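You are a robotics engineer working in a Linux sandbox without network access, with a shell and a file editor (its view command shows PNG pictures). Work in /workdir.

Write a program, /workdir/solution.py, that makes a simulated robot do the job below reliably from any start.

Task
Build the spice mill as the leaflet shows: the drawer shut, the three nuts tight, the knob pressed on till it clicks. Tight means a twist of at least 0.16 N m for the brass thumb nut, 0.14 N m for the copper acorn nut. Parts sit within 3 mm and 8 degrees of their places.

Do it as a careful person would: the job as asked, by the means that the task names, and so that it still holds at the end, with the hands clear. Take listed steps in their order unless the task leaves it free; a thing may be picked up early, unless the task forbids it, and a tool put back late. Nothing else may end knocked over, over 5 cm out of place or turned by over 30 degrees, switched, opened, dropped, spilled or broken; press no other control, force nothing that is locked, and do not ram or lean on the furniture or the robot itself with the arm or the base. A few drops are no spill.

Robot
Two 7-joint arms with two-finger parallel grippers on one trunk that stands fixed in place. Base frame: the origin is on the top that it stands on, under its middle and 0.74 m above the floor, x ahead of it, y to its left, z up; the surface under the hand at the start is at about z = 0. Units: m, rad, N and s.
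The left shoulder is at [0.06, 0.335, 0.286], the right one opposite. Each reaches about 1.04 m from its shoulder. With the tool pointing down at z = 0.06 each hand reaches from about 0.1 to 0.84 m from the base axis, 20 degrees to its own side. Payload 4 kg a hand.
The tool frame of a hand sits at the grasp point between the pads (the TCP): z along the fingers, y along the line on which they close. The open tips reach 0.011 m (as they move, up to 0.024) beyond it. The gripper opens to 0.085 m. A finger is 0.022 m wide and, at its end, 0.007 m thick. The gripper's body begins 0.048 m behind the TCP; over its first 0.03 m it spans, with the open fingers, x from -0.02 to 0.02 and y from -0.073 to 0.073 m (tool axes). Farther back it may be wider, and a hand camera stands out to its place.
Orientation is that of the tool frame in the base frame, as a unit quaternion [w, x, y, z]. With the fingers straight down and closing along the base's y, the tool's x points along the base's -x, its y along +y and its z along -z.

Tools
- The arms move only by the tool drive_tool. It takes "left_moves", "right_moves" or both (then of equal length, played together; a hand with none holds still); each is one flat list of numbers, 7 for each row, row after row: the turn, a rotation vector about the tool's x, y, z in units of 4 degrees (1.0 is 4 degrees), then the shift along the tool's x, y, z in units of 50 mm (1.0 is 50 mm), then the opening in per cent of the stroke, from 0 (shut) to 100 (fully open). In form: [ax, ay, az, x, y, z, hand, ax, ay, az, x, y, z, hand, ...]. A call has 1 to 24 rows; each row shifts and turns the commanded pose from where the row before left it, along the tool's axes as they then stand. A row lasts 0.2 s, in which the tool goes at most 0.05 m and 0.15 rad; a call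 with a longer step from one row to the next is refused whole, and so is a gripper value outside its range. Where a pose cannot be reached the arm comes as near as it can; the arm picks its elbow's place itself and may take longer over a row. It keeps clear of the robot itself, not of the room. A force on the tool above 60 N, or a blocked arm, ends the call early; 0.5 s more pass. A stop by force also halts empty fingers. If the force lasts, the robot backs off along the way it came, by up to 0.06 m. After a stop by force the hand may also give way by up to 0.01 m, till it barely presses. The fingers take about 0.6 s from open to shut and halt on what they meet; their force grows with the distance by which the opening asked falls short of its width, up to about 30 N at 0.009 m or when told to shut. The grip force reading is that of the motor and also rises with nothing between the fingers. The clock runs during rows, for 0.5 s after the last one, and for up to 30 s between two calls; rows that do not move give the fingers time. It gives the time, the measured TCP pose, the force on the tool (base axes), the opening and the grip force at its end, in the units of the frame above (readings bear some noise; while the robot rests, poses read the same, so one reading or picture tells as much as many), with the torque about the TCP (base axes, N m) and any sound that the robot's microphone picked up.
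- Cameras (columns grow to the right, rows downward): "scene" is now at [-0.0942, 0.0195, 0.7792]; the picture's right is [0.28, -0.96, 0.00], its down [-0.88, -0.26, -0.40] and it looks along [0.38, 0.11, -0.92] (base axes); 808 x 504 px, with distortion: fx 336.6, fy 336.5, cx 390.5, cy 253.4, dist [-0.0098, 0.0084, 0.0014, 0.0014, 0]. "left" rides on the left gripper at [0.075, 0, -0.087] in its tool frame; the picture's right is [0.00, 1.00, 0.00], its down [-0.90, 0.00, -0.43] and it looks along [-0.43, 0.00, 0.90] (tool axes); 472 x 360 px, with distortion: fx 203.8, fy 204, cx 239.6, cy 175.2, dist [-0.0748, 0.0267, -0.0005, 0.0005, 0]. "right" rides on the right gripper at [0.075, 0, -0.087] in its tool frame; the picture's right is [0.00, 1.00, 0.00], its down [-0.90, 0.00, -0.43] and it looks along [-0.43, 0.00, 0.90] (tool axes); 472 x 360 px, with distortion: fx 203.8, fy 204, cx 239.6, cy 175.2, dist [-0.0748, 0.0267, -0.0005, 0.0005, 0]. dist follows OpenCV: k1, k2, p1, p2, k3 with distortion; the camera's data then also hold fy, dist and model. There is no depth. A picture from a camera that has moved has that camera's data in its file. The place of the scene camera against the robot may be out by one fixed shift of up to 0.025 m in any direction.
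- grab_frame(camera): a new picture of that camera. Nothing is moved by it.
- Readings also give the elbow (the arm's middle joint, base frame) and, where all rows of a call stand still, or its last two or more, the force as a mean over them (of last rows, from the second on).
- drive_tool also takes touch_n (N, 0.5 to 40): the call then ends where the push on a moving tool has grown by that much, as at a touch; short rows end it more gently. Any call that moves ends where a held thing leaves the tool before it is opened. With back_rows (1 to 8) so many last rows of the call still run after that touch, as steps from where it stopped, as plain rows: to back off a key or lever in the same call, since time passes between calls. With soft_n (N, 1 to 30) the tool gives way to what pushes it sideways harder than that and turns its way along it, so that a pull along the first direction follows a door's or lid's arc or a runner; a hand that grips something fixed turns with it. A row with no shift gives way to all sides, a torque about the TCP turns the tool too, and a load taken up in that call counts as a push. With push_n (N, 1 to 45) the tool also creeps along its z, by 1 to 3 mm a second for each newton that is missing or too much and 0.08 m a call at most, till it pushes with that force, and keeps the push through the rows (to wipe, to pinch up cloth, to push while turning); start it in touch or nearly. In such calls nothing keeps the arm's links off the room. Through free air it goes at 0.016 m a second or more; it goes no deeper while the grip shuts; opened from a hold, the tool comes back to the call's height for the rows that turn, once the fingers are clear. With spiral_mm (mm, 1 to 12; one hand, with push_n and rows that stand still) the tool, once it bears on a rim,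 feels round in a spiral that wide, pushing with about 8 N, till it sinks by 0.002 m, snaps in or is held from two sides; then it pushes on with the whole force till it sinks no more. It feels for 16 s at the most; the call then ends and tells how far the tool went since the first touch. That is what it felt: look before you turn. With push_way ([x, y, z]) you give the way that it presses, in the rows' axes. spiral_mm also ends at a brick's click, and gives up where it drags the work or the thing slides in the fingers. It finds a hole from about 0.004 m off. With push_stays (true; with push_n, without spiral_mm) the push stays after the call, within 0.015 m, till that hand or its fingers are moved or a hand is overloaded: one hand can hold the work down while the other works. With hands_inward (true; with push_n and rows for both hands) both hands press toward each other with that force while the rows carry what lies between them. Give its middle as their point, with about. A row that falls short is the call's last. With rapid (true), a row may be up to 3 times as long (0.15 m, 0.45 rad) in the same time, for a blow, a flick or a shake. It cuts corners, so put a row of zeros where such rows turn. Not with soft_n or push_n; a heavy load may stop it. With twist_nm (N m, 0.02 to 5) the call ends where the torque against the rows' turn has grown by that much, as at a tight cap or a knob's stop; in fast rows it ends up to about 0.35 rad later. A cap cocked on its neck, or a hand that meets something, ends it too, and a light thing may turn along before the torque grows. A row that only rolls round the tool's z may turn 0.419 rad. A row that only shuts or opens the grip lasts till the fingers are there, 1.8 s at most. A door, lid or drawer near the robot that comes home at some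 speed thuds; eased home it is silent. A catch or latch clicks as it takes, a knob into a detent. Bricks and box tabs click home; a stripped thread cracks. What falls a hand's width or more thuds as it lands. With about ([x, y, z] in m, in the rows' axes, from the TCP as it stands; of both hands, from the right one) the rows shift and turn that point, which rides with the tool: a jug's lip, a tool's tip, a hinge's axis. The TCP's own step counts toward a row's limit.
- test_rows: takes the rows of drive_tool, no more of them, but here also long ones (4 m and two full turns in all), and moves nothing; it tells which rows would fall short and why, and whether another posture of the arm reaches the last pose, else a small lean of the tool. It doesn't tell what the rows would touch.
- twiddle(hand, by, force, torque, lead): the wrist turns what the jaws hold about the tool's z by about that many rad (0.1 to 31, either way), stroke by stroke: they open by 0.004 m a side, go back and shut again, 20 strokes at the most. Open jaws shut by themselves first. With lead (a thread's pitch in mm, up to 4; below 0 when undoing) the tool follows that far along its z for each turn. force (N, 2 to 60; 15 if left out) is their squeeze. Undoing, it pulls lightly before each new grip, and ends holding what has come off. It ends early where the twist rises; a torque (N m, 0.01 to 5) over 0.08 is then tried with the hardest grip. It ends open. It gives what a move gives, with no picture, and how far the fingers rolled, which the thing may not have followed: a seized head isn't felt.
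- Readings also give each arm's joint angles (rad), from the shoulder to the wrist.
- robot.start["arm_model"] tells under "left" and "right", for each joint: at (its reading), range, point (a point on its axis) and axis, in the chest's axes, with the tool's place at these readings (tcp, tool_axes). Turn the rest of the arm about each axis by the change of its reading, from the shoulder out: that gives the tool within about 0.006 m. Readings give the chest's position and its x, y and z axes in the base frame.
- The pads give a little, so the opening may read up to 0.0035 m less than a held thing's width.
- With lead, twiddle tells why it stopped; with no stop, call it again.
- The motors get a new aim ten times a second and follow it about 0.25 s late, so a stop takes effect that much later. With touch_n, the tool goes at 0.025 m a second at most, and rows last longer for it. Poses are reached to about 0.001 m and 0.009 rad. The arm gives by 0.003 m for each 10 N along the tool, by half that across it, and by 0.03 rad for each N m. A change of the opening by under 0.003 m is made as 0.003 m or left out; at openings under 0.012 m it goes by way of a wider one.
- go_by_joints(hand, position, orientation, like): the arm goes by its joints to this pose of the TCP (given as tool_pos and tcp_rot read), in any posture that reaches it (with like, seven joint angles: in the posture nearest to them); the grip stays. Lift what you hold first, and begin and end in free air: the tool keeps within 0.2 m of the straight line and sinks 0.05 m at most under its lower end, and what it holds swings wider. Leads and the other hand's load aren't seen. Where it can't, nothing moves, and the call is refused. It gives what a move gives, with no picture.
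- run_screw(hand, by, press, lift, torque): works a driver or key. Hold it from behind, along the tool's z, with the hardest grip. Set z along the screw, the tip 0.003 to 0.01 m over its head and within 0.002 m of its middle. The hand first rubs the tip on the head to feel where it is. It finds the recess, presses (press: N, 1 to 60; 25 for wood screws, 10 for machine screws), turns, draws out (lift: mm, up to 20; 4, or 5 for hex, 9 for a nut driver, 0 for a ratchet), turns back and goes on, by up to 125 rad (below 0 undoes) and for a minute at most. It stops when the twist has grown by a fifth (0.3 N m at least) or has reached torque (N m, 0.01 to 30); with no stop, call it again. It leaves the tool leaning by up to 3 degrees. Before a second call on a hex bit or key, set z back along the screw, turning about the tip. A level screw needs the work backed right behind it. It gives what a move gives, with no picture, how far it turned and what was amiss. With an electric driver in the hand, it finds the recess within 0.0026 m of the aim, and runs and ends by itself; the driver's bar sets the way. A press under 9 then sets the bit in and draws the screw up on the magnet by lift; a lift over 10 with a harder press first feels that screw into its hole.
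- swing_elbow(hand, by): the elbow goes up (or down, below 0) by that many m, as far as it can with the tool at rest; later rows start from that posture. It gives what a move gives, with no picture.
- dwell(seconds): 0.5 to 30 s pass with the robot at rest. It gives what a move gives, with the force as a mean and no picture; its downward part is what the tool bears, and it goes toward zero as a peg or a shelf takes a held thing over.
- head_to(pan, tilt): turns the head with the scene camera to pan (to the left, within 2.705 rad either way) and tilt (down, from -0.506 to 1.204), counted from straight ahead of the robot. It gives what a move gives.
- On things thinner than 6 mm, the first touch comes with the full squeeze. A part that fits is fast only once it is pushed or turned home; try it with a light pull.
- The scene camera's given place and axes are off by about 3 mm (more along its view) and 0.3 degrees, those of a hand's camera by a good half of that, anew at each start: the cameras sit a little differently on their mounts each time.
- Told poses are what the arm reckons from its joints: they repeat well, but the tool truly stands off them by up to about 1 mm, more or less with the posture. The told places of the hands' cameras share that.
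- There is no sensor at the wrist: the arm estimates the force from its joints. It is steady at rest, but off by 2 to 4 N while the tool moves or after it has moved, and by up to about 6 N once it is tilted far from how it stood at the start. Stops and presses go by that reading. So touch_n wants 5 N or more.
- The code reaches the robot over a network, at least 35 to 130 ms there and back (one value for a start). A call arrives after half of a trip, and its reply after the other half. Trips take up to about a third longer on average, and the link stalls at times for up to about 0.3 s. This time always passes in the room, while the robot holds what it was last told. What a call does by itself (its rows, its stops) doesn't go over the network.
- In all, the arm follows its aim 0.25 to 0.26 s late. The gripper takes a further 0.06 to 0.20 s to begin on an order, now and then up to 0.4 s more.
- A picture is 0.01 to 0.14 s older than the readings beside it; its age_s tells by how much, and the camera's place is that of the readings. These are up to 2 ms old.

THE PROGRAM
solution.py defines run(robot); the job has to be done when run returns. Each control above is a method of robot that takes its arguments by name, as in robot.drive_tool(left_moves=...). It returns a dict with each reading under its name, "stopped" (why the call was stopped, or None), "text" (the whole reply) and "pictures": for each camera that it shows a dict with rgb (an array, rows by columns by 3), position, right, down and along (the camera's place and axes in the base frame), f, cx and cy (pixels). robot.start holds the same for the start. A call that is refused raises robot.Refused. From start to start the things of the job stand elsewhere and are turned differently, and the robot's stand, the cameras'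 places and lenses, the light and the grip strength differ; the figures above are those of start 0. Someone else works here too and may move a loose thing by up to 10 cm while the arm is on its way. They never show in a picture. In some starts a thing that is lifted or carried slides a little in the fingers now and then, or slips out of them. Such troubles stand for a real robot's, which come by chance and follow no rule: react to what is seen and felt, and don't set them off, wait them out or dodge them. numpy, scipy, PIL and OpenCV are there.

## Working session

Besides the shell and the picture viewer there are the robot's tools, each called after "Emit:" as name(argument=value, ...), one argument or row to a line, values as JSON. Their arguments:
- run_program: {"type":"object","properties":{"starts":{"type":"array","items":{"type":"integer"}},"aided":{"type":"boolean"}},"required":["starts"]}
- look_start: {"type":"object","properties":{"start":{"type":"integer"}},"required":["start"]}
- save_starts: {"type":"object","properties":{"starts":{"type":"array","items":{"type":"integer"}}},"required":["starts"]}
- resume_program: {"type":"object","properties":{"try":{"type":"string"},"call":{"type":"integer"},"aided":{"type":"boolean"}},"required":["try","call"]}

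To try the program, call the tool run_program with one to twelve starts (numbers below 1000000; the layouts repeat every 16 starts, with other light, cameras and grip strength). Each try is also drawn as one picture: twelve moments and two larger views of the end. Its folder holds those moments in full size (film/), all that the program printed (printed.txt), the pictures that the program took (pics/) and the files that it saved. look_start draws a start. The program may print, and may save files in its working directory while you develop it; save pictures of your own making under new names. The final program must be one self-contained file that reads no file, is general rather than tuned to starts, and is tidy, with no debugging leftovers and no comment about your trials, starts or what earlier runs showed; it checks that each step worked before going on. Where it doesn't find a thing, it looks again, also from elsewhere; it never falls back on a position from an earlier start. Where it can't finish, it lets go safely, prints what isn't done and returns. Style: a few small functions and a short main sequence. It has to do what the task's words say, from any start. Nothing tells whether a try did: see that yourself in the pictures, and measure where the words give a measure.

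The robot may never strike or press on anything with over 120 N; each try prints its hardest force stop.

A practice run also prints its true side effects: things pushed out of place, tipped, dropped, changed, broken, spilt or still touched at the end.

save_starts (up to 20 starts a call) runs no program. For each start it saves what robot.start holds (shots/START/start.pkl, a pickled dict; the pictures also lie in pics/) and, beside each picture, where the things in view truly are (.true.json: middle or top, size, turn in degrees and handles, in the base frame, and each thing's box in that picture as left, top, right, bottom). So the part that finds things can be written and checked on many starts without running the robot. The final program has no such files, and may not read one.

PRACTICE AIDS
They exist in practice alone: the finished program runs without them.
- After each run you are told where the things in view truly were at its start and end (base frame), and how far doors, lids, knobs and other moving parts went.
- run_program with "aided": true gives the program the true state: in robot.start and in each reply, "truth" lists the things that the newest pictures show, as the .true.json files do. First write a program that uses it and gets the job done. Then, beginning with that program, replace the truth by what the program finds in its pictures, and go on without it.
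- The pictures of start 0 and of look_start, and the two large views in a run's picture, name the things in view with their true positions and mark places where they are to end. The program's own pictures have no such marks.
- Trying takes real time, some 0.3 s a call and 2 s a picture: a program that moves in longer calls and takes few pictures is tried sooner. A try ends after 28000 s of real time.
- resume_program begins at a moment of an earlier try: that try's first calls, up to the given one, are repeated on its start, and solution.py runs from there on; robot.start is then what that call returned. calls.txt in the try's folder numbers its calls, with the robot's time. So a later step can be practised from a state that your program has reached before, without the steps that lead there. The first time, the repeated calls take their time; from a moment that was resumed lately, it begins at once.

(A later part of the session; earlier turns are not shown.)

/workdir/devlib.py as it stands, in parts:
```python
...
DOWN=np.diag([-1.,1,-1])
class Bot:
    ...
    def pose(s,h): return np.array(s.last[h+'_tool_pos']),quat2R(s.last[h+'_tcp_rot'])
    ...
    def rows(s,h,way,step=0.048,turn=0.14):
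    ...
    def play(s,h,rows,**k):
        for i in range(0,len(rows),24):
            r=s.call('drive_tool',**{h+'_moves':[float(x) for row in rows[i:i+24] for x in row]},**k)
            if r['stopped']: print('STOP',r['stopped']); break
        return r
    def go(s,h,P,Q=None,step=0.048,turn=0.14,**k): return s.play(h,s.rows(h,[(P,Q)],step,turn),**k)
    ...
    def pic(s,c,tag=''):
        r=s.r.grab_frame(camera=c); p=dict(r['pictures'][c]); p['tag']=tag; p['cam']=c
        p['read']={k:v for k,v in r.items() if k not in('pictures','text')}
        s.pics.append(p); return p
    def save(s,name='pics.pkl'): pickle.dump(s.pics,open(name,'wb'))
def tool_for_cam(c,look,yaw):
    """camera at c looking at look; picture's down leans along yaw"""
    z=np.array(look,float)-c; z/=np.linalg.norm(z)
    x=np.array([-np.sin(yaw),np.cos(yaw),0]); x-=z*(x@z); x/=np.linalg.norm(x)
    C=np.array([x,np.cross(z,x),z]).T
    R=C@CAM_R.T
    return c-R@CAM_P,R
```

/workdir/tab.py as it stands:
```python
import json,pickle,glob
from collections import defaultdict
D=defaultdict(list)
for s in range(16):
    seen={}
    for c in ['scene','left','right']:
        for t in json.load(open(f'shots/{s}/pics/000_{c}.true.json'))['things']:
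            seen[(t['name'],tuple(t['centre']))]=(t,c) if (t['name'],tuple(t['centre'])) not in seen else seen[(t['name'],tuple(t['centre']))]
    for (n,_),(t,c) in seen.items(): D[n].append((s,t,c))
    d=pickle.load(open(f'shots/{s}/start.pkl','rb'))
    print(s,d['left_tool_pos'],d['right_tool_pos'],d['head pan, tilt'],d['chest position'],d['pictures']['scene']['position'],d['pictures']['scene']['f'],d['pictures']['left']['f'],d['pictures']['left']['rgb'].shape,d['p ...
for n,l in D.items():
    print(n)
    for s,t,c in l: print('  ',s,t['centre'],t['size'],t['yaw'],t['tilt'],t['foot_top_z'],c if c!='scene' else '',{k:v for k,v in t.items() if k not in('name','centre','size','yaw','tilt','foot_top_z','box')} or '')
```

View /workdir/v/a.png

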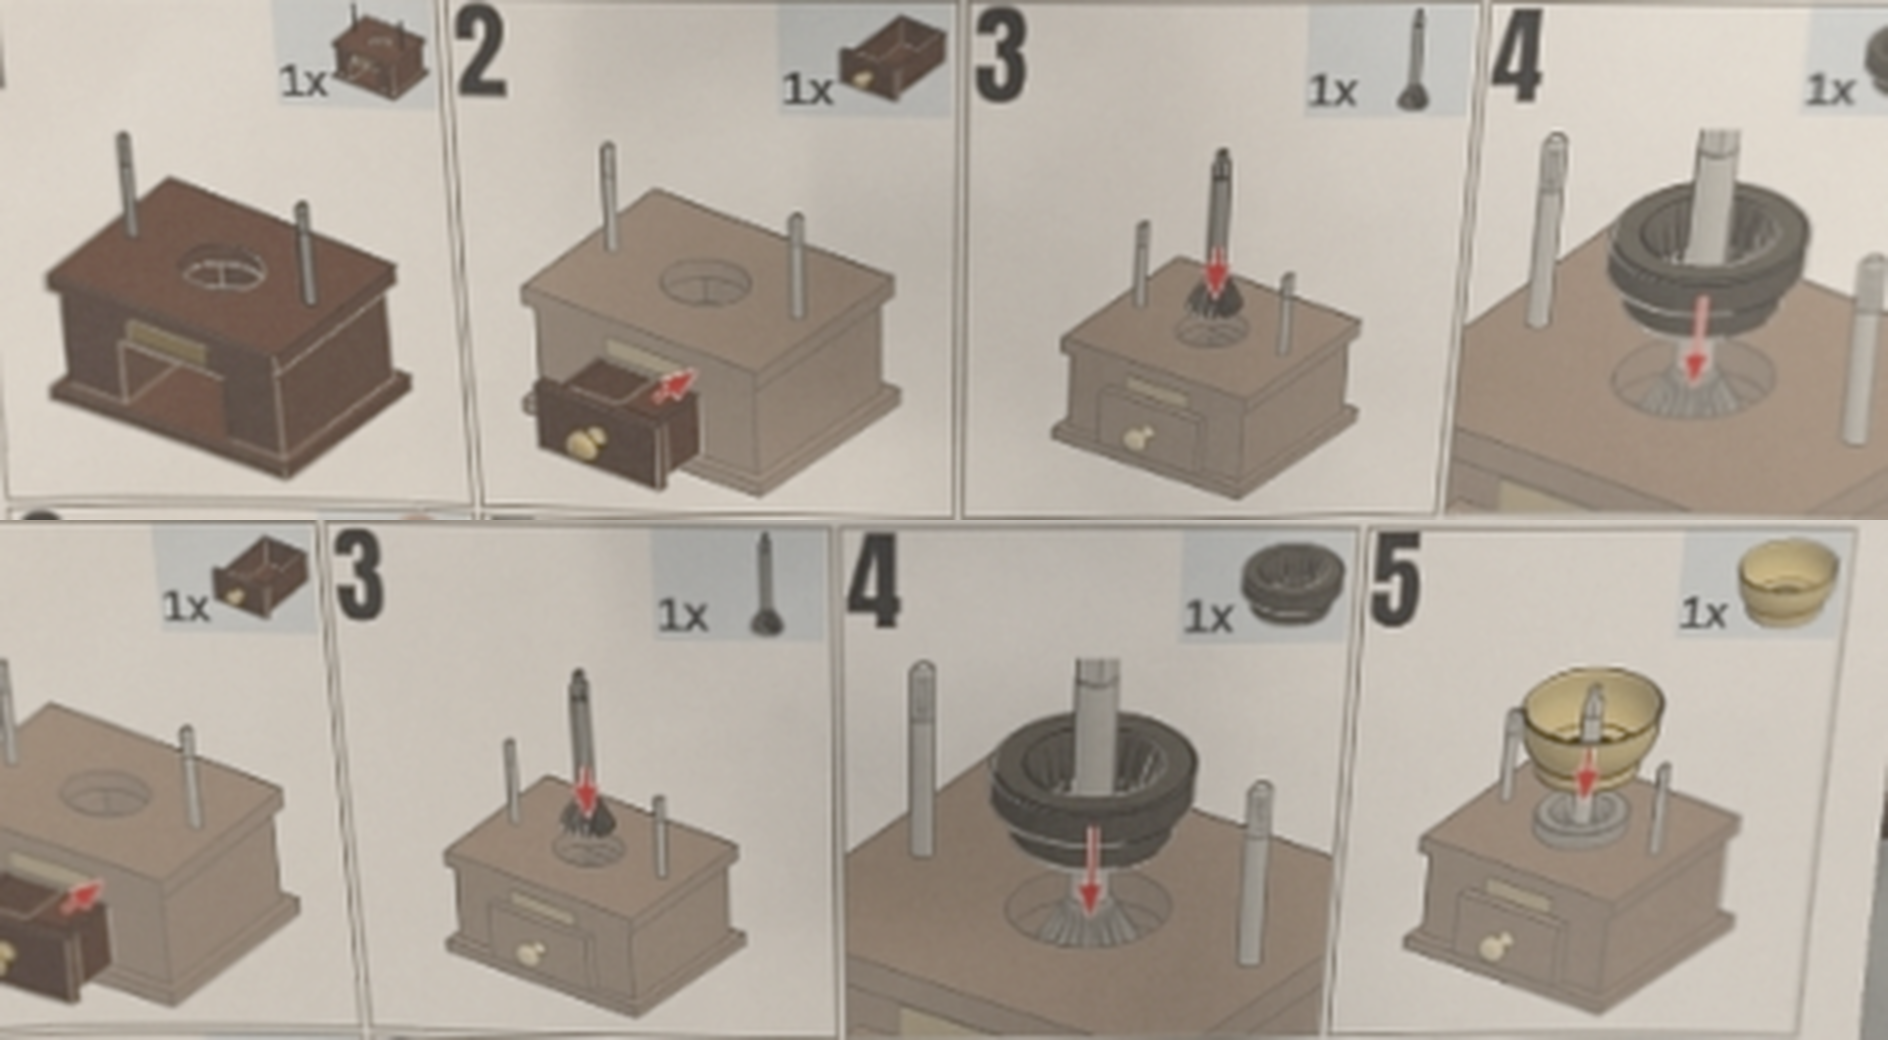

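View /workdir/v/b.png

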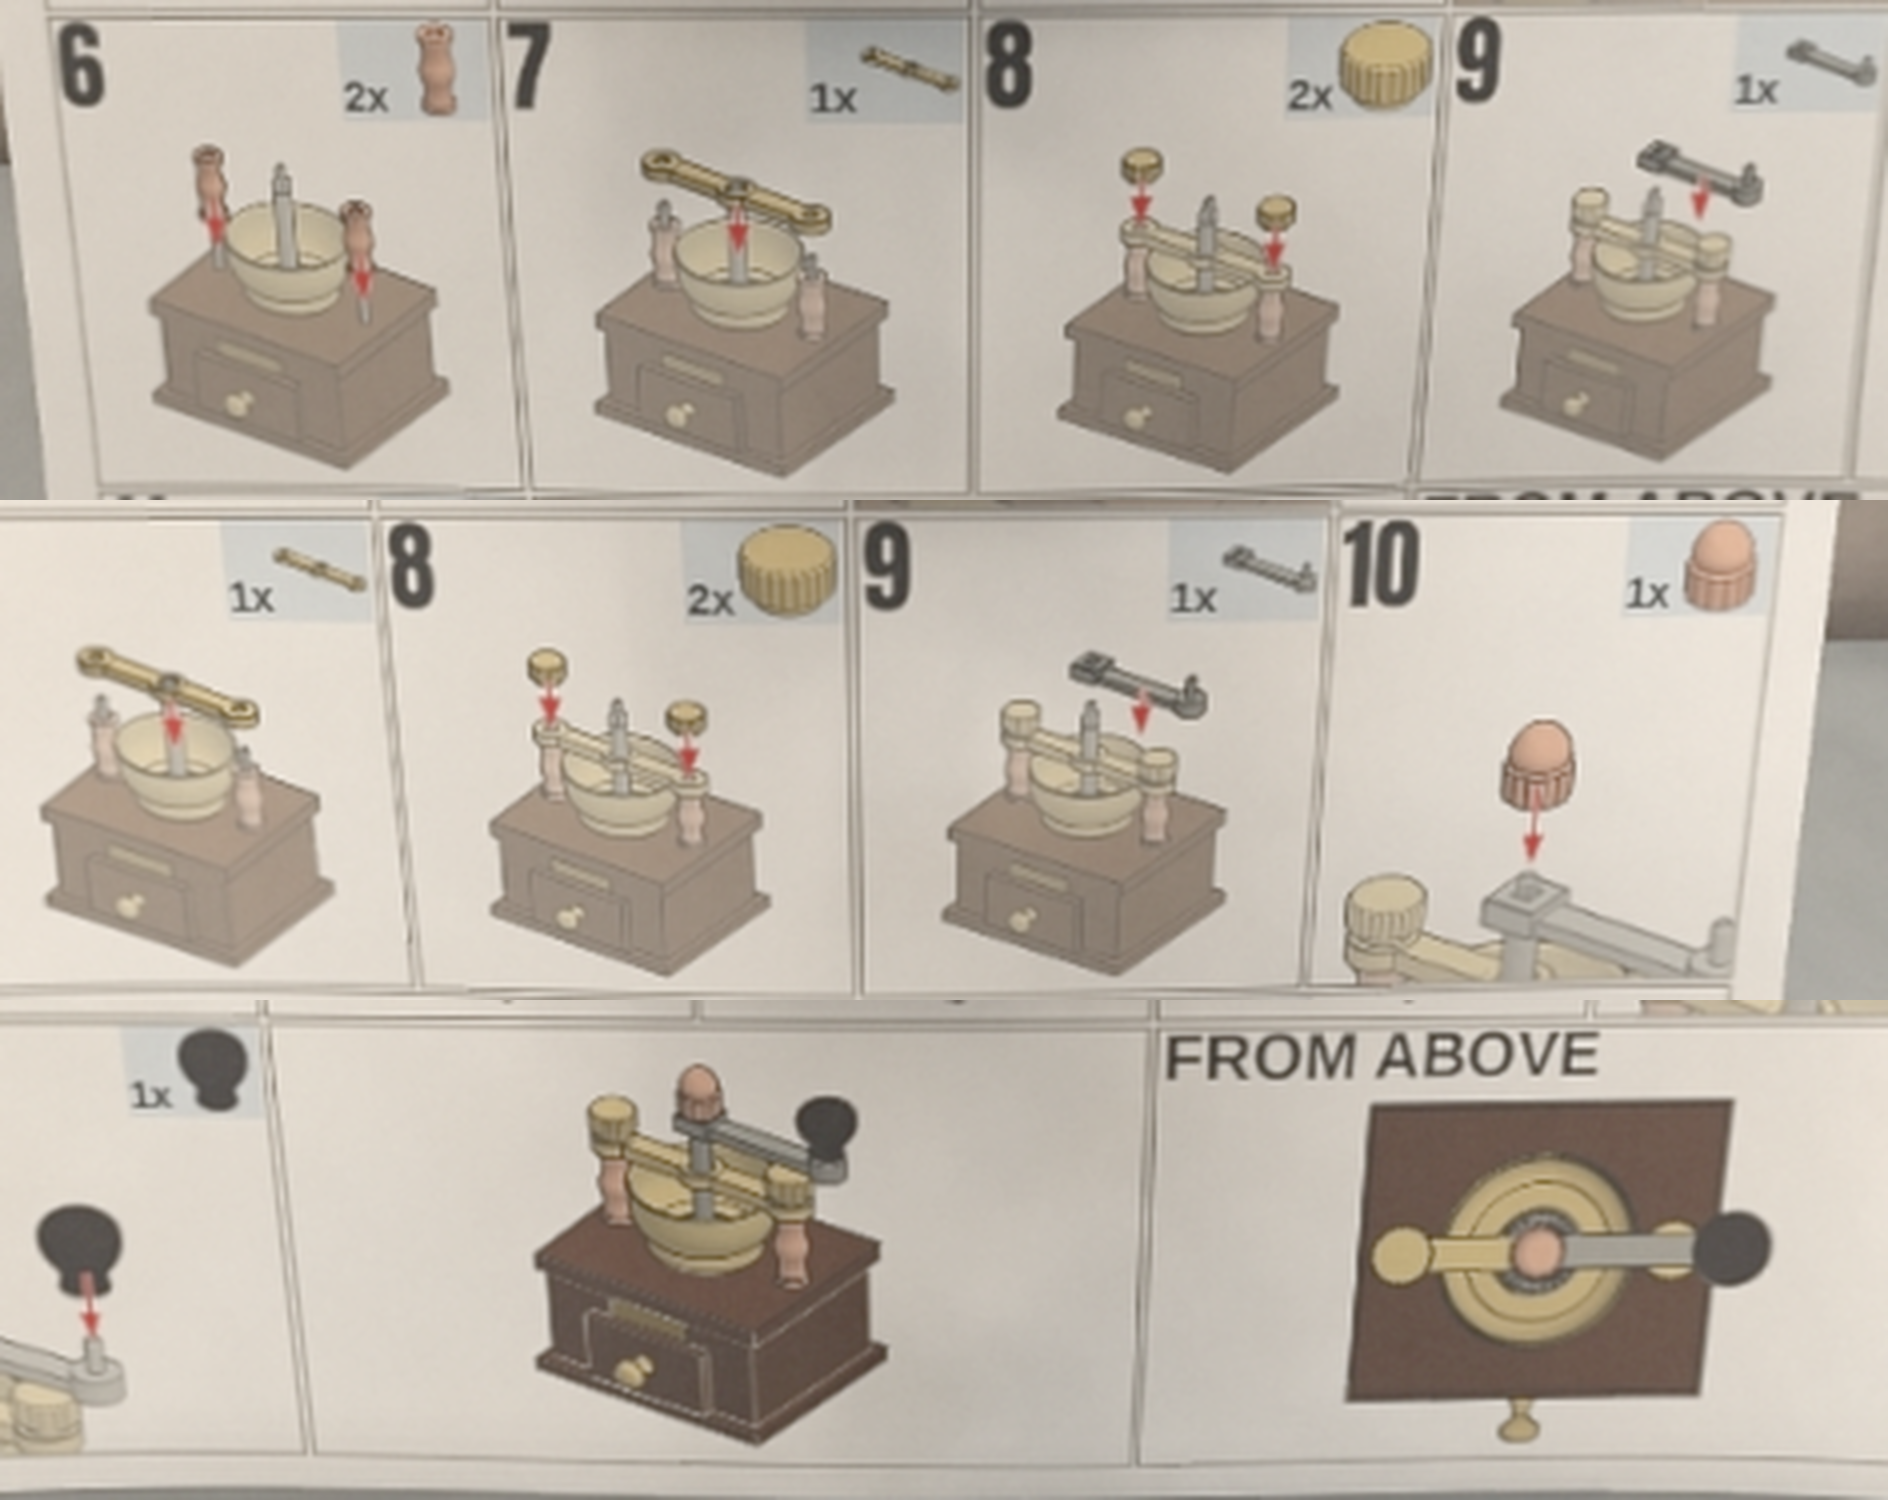

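```bash
cd /workdir
cat devlib.py > solution.py; cat >> solution.py <<'E'
def run(robot):
    b=Bot(robot)
    T={}
    for t in robot.start['truth']: T.setdefault(t['name'],[]).append(t)
    def view(h,L,d,tilt,yaw,tag,off=0.25):
        # camera d from L, looking tilt from the vertical toward yaw; the thing shows off rad above the picture's middle
        L=np.array(L,float); dirv=np.array([np.sin(tilt)*np.cos(yaw),np.sin(tilt)*np.sin(yaw),-np.cos(tilt)])
        c=L-dirv*d; t2=tilt+off
        p,R=tool_for_cam(c,c+np.array([np.sin(t2)*np.cos(yaw),np.sin(t2)*np.sin(yaw),-np.cos(t2)]),yaw)
        p0,_=b.pose(h)
        if np.linalg.norm(p0-p)>0.12:
            b.play(h,b.rows(h,[([p0[0],p0[1],max(0.2,p0[2])],None),([p[0],p[1],max(0.2,p[2])],R),(p,R)]))
        else: b.go(h,p,R)
        print(tag,p,b.pose(h)[0]); b.pic(h,tag)
    b.go('right',[0.35,-0.3,0.33])
    bx=T['wooden mill box'][0]['centre']
    view('left',[bx[0],bx[1],0.075],0.17,0,0,'box',0.35)
    view('left',[bx[0],bx[1],0.075],0.14,0.0,0,'box',0.45)
    view('left',[bx[0],bx[1],0.075],0.19,0.5,0,'box',0.2)
    view('left',[bx[0],bx[1]-0.0,0.05],0.22,1.0,0,'box',0.1)
    for n,k in [('small wooden drawer',0),('brass hopper',0),('iron burr ring',0),('copper pillar',0),('steel burr spindle',0)]:
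        c=T[n][k]['centre']
        view('left',c,0.135,0,0,n,0.35)
        view('left',c,0.13,0.75,0,n,0.1)
    b.go('left',b.pose('left')[0]*[1,1,0]+[0,0,0.25]); b.go('left',[0.35,0.35,0.3],DOWN)
    for n,k in [('brass bridge bar',0),('steel crank',0),('brass thumb nut',1),('copper acorn nut',0),('black crank knob',0)]:
        c=T[n][k]['centre']
        view('right',c,0.13,0,0,n,0.35)
        view('right',c,0.13,0.75,0,n,0.1)
    b.save()
E
```

```text
(no output)
```

Emit:
run_program(
  starts=[2],
  aided=true,
)

```text
start 2: the program ran to its end; ended at 54 s after 51 calls; force stops 0; side effects: none; picture: runs/004_start2/film.png
truly, at the start (base frame, m): wooden mill box middle [0.446, 0.103, 0.064], turned -94.0 degrees; small wooden drawer middle [0.386, 0.381, 0.02], turned 112.0 degrees; steel burr spindle middle [0.169, 0.135, 0.01], turned 23.0 degrees; iron burr ring middle [0.199, 0.265, 0.011], turned -99.0 degrees; brass hopper middle [0.22, 0.441, 0.019], turned -170.0 degrees; brass bridge bar middle [0.319, -0.087, 0.022], turned -95.0 degrees; copper pillar middle [0.232, 0.194, 0.02], turned 163.0 degrees; copper pillar middle [0.192, 0.136, 0.02], turned 149.0 degrees; steel crank middle [0.351, -0.24, 0.012], turned 55.0 degrees; brass thumb nut middle [0.274, -0.005, 0.008], turned -79.0 degrees; brass thumb nut middle [0.146, -0.164, 0.008], turned -64.0 degrees; copper acorn nut middle [0.188, -0.057, 0.012], turned -136.0 degrees; black crank knob middle [0.231, -0.233, 0.016], turned -148.0 degrees; wooden parts board middle [0.366, -0.104, 0.011], turned -95.0 degrees; leaflet middle [0.627, 0.101, 0.133], turned -95.0 degrees
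truly, at the end (base frame, m): wooden mill box middle [0.446, 0.103, 0.064], turned -94.0 degrees; small wooden drawer middle [0.386, 0.381, 0.02], turned 112.0 degrees; steel burr spindle middle [0.169, 0.135, 0.01], turned 23.0 degrees; iron burr ring middle [0.199, 0.265, 0.011], turned -99.0 degrees; brass hopper middle [0.22, 0.441, 0.019], turned -170.0 degrees; brass bridge bar middle [0.319, -0.087, 0.022], turned -95.0 degrees; copper pillar middle [0.232, 0.194, 0.02], turned 163.0 degrees; copper pillar middle [0.192, 0.136, 0.02], turned 149.0 degrees; steel crank middle [0.351, -0.24, 0.012], turned 55.0 degrees; brass thumb nut middle [0.274, -0.005, 0.008], turned -79.0 degrees; brass thumb nut middle [0.146, -0.164, 0.008], turned -64.0 degrees; copper acorn nut middle [0.188, -0.057, 0.012], turned -136.0 degrees; black crank knob middle [0.231, -0.233, 0.016], turned -148.0 degrees; wooden parts board middle [0.366, -0.104, 0.011], turned -95.0 degrees; leaflet middle [0.627, 0.101, 0.133], turned -95.0 degrees
box [0.5124 0.103  0.1513] [0.5121 0.1029 0.1508]
box [0.5214 0.103  0.1284] [0.5213 0.103  0.1284]
box [0.4494 0.103  0.1765] [0.4496 0.1038 0.1764]
box [0.3734 0.103  0.1456] [0.3734 0.102  0.1458]
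small wooden drawer [0.4524 0.381  0.0613] [0.4517 0.3823 0.0618]
small wooden drawer [0.4006 0.381  0.0647] [0.4016 0.3817 0.0646]
brass hopper [0.2864 0.441  0.0603] [0.2848 0.4398 0.0595]
brass hopper [0.2346 0.441  0.0637] [0.2693 0.441  0.0611]
iron burr ring [0.2654 0.265  0.0523] [0.266  0.2651 0.0521]
iron burr ring [0.2136 0.265  0.0557] [0.2604 0.2646 0.0531]
copper pillar [0.2984 0.194  0.0613] [0.2994 0.1936 0.0611]
copper pillar [0.2466 0.194  0.0647] [0.2746 0.193  0.0642]
steel burr spindle [0.2354 0.135  0.0513] [0.2355 0.1354 0.0504]
steel burr spindle [0.1836 0.135  0.0547] [0.2105 0.1337 0.0535]
brass bridge bar [ 0.3854 -0.087   0.0583] [ 0.3846 -0.0879  0.059 ]
brass bridge bar [ 0.3336 -0.087   0.0667] [ 0.3334 -0.087   0.0668]
steel crank [ 0.4174 -0.24    0.0483] [ 0.4176 -0.2399  0.0477]
steel crank [ 0.3656 -0.24    0.0567] [ 0.3752 -0.2393  0.0556]
brass thumb nut [ 0.2124 -0.164   0.0443] [ 0.2128 -0.1646  0.0437]
brass thumb nut [ 0.1606 -0.164   0.0527] [ 0.2086 -0.1647  0.0442]
copper acorn nut [ 0.2544 -0.057   0.0483] [ 0.2545 -0.0559  0.0487]
copper acorn nut [ 0.2026 -0.057   0.0567] [ 0.2024 -0.0576  0.0571]
black crank knob [ 0.2974 -0.233   0.0523] [ 0.2984 -0.2337  0.051 ]
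black crank knob [ 0.2456 -0.233   0.0607] [ 0.2851 -0.233   0.0542]
```

```bash
cd /workdir; cat > vw.py <<'E'
import cv2,numpy as np,pickle
def gam(im,g=0.6): return (255*(im/255.)**g).astype(np.uint8)
def bgr(p): return np.ascontiguousarray(p['rgb'][:,:,::-1])
def grid(ims,n):
    h=max(i.shape[0] for i in ims); w=max(i.shape[1] for i in ims)
    ims=[cv2.copyMakeBorder(i,0,h-i.shape[0],0,w-i.shape[1],cv2.BORDER_CONSTANT) for i in ims]
    while len(ims)%n: ims.append(np.zeros_like(ims[0]))
    return np.vstack([np.hstack(ims[i:i+n]) for i in range(0,len(ims),n)])
def up(im,f): return cv2.resize(im,None,fx=f,fy=f,interpolation=cv2.INTER_CUBIC)
def proj(p,X):
    X=np.atleast_2d(X)-p['position']; z=X@p['along']; x=X@p['right']/z; y=X@p['down']/z
    k1,k2,p1,p2,_=p['dist']; r=x*x+y*y; s=1+k1*r+k2*r*r
    return np.stack([p['f']*(x*s+2*p1*x*y+p2*(r+2*x*x))+p['cx'],p['fy']*(y*s+p1*(r+2*y*y)+2*p2*x*y)+p['cy']],-1)
def rect(p,o,u,v,w,h,px=0.0002,interp=cv2.INTER_CUBIC):
    """picture resampled on plane o+u*a+v*b ; a right, b up"""
    a=np.arange(-w/2,w/2,px); b=-np.arange(-h/2,h/2,px)
    A,B=np.meshgrid(a,b); X=np.array(o)+A[...,None]*np.array(u)+B[...,None]*np.array(v)
    q=proj(p,X.reshape(-1,3)).reshape(A.shape+(2,)).astype(np.float32)
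    return cv2.remap(bgr(p),q[...,0],q[...,1],interp)
def ticks(im,w,h,px,step=0.005):
    im=im.copy(); H,W=im.shape[:2]
    for a in np.arange(-int(w/2/step),int(w/2/step)+1)*step:
        for b in np.arange(-int(h/2/step),int(h/2/step)+1)*step:
            x=int(round((a+w/2)/px)); y=int(round((h/2-b)/px))
            big=abs(a/0.01-round(a/0.01))<1e-3 and abs(b/0.01-round(b/0.01))<1e-3
            cv2.circle(im,(x,y),2 if big else 1,(0,0,255) if abs(a)<1e-6 or abs(b)<1e-6 else (255,255,0),-1)
    return im
E
python3 -c "
from vw import *
P=pickle.load(open('runs/004_start2/pics.pkl','rb'))
ims=[cv2.rotate(gam(bgr(p),0.7),cv2.ROTATE_180) for p in P]
cv2.imwrite('v/a.png',grid([up(i,2) for i in ims[:4]],2))
cv2.imwrite('v/b.png',grid([up(i[140:,110:360],1.5) for i in ims[4:]],5))
"
```

```text
(no output)
```

View /workdir/v/a.png

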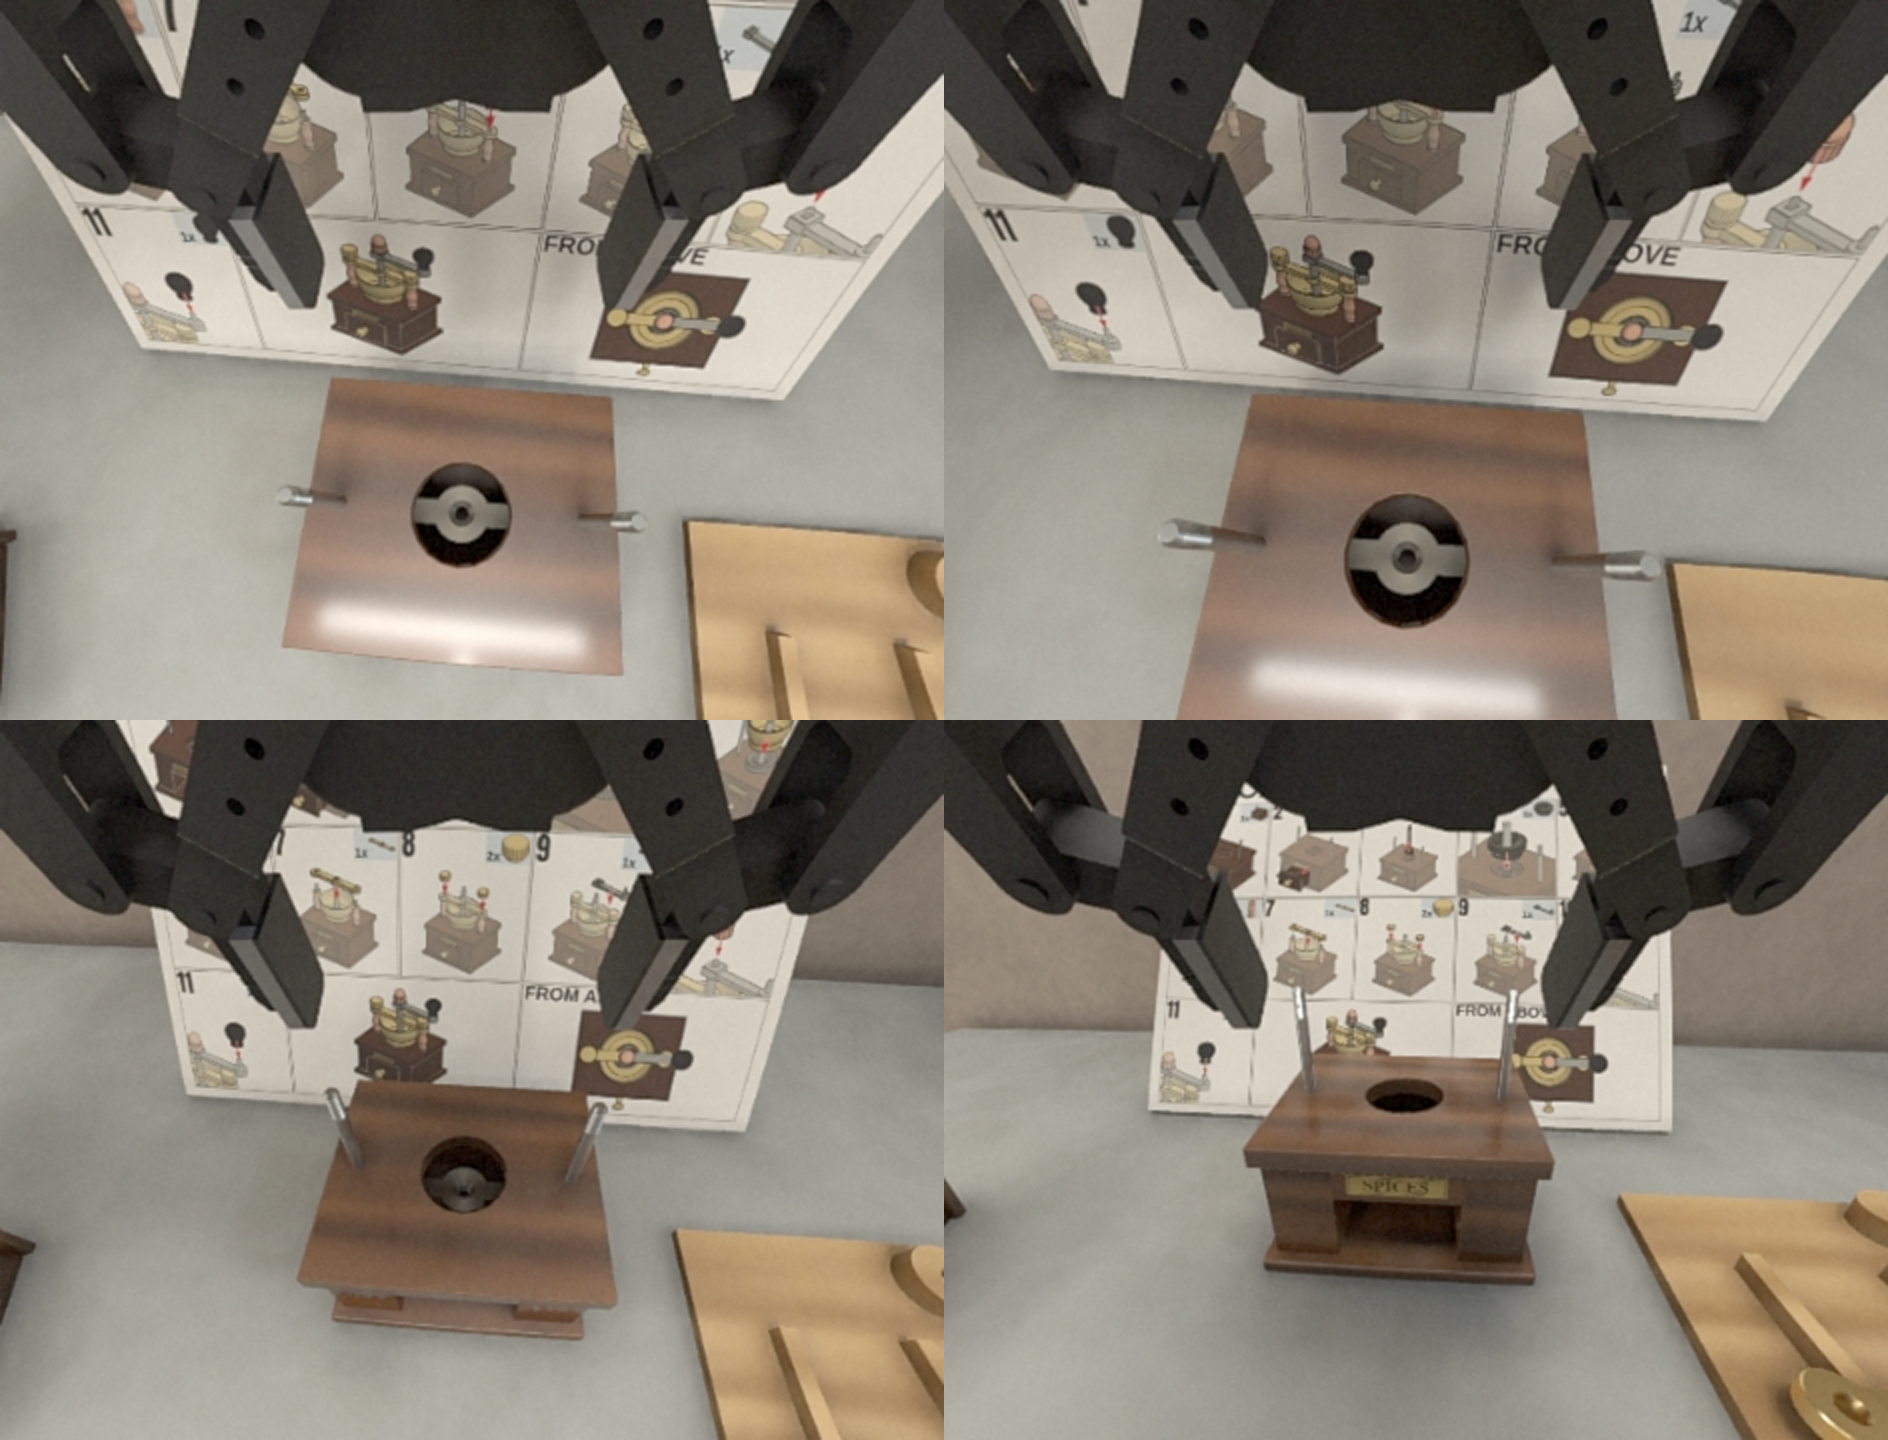

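View /workdir/v/b.png

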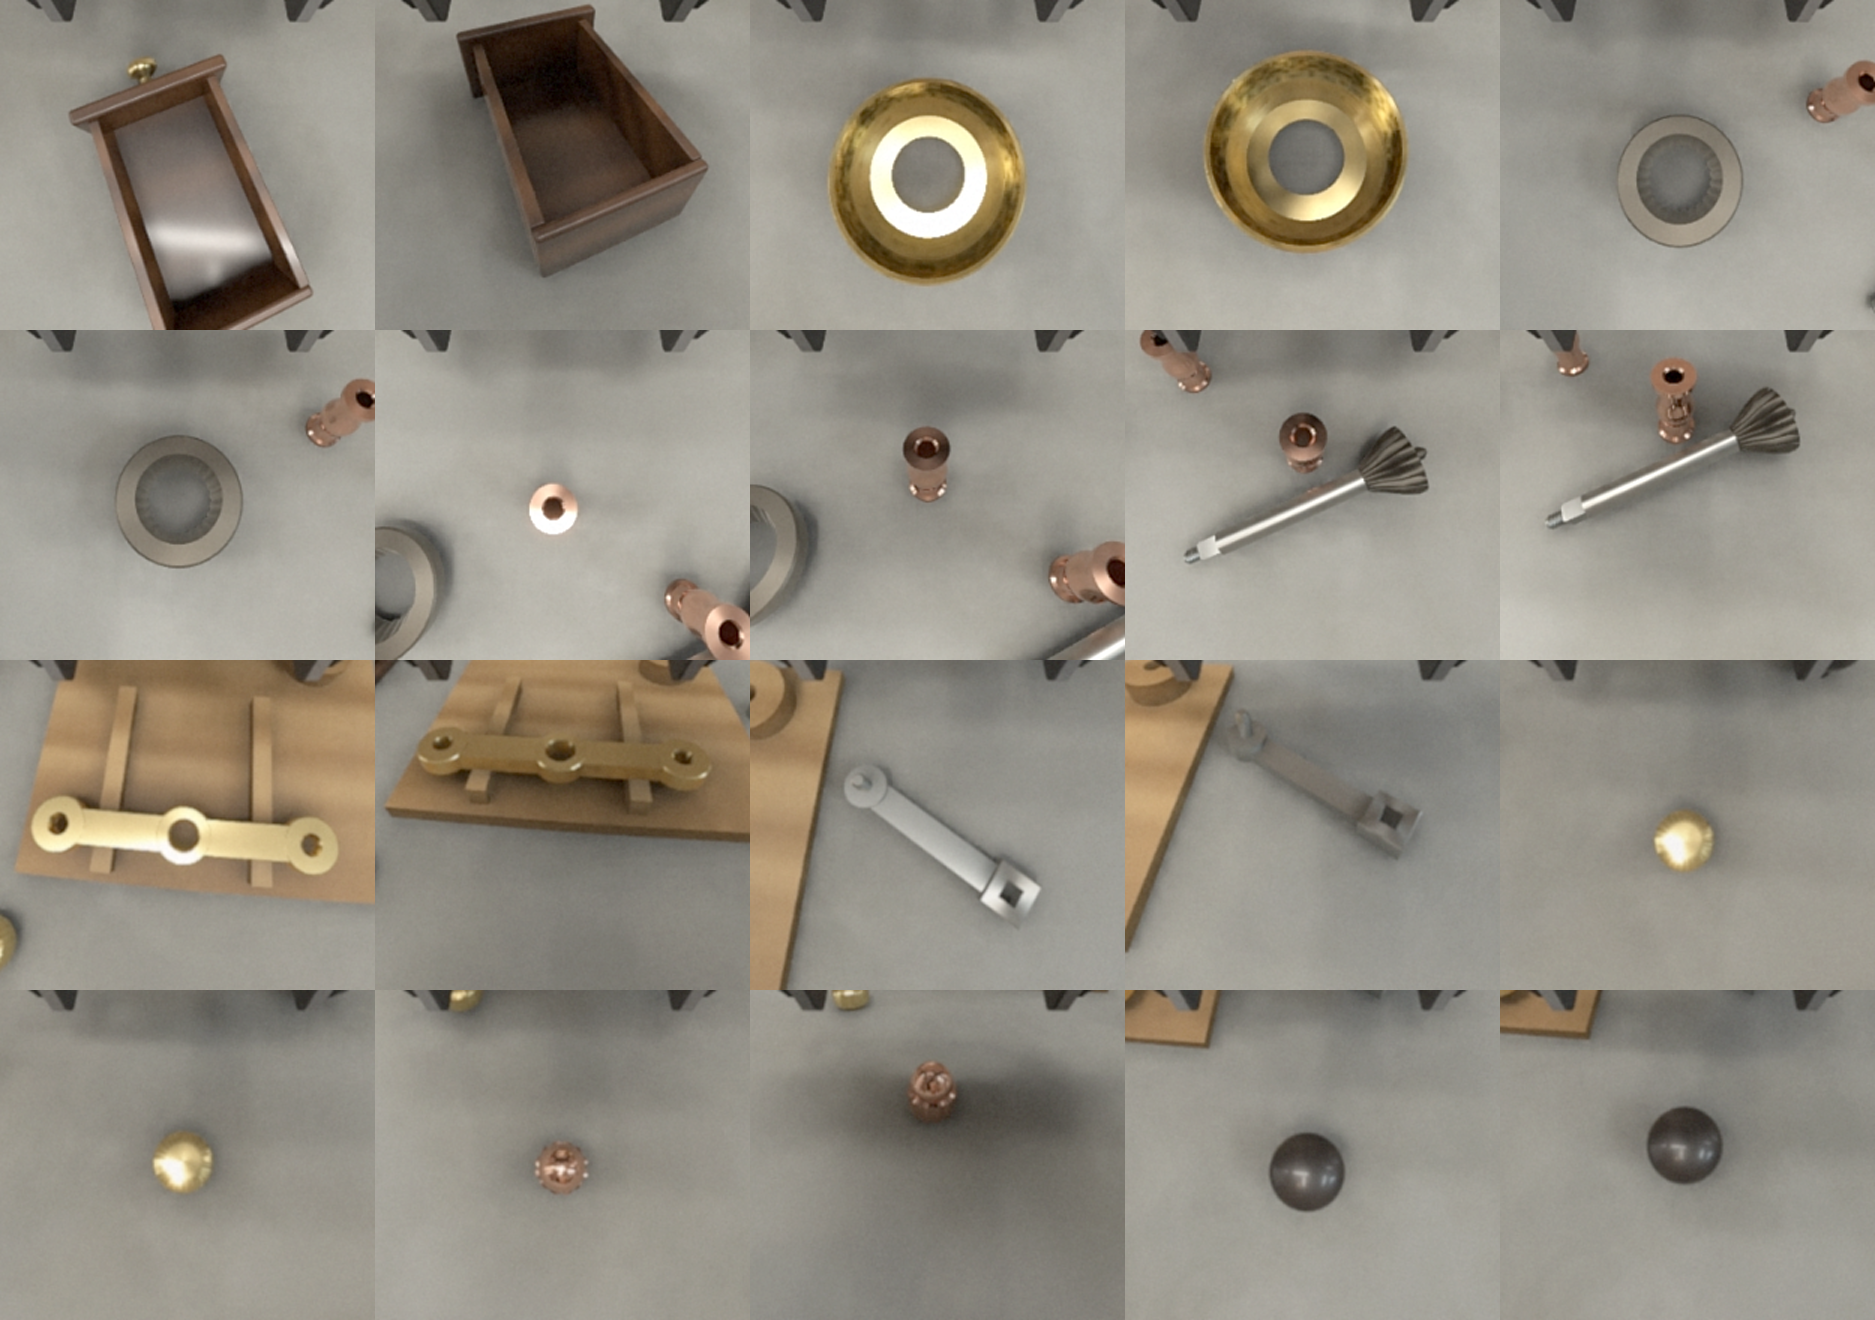

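```bash
cd /workdir; cat > m1.py <<'E'
from vw import *
from scipy.optimize import least_squares
P=pickle.load(open('runs/004_start2/pics.pkl','rb'))
def ray(p,u,v):
    K=np.array([[p['f'],0,p['cx']],[0,p['fy'],p['cy']],[0,0,1]])
    x,y=cv2.undistortPoints(np.array([[[u,v]]],float),K,np.array(p['dist']))[0,0]
    d=p['along']+x*p['right']+y*p['down']; return d/np.linalg.norm(d)
def tri(obs):
    A=np.zeros((3,3)); b=np.zeros(3)
    for i,(x,y) in obs:
        x-= (i%2)*944; y-=(i//2)*720
        u=471-((x+.5)/2-.5); v=359-((y+.5)/2-.5)
        d=ray(P[i],u,v); M=np.eye(3)-np.outer(d,d); A+=M; b+=M@P[i]['position']
    return np.linalg.solve(A,b)
a=np.radians(-94); R=np.array([[np.cos(a),-np.sin(a),0],[np.sin(a),np.cos(a),0],[0,0,1]]); c=np.array([.446,.103,0])
loc=lambda X:np.round(R.T@(X-c)*1000,1)
for n,o in dict(bl=[(0,(331,378)),(1,(1252,394)),(2,(358,1080)),(3,(1303,1055))],br=[(0,(612,397)),(1,(1582,411)),(2,(587,1095))],fl=[(0,(283,647)),(2,(300,1279)),(3,(1245,1148))],fr=[(0,(623,674)),(2,(617,1302)),(3,(1553,1161))],
  sl=[(0,(286,495)),(1,(1170,533)),(2,(333,1095)),(3,(1299,988))],sr=[(0,(637,522)),(1,(1649,568)),(2,(600,1108)),(3,(1513,991))],bear=[(0,(461,513)),(1,(1407,556)),(2,(465,1190))]).items():
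    print(n,loc(tri(o)))
ex,ey,ez=R.T
ims=[ticks(gam(rect(P[0],c+[0,0,0.074],ex,ey,.15,.13,.0002)),.15,.13,.0002), ticks(gam(rect(P[3],c-ey*0.05+[0,0,0.05],ex,ez,.15,.13,.0002),.5),.15,.13,.0002)]
cv2.imwrite('v/a.png',grid(ims,2))
E
python3 m1.py
```

```text
bl [-65.6  54.8  69.4]
br [66.2 57.5 64.5]
fl [-62.2 -52.5  72.2]
fr [ 63.6 -52.   71.4]
sl [-49.6   0.9 125.8]
sr [ 49.8   1.  125.9]
bear [ 0.1  1.3 51. ]
```

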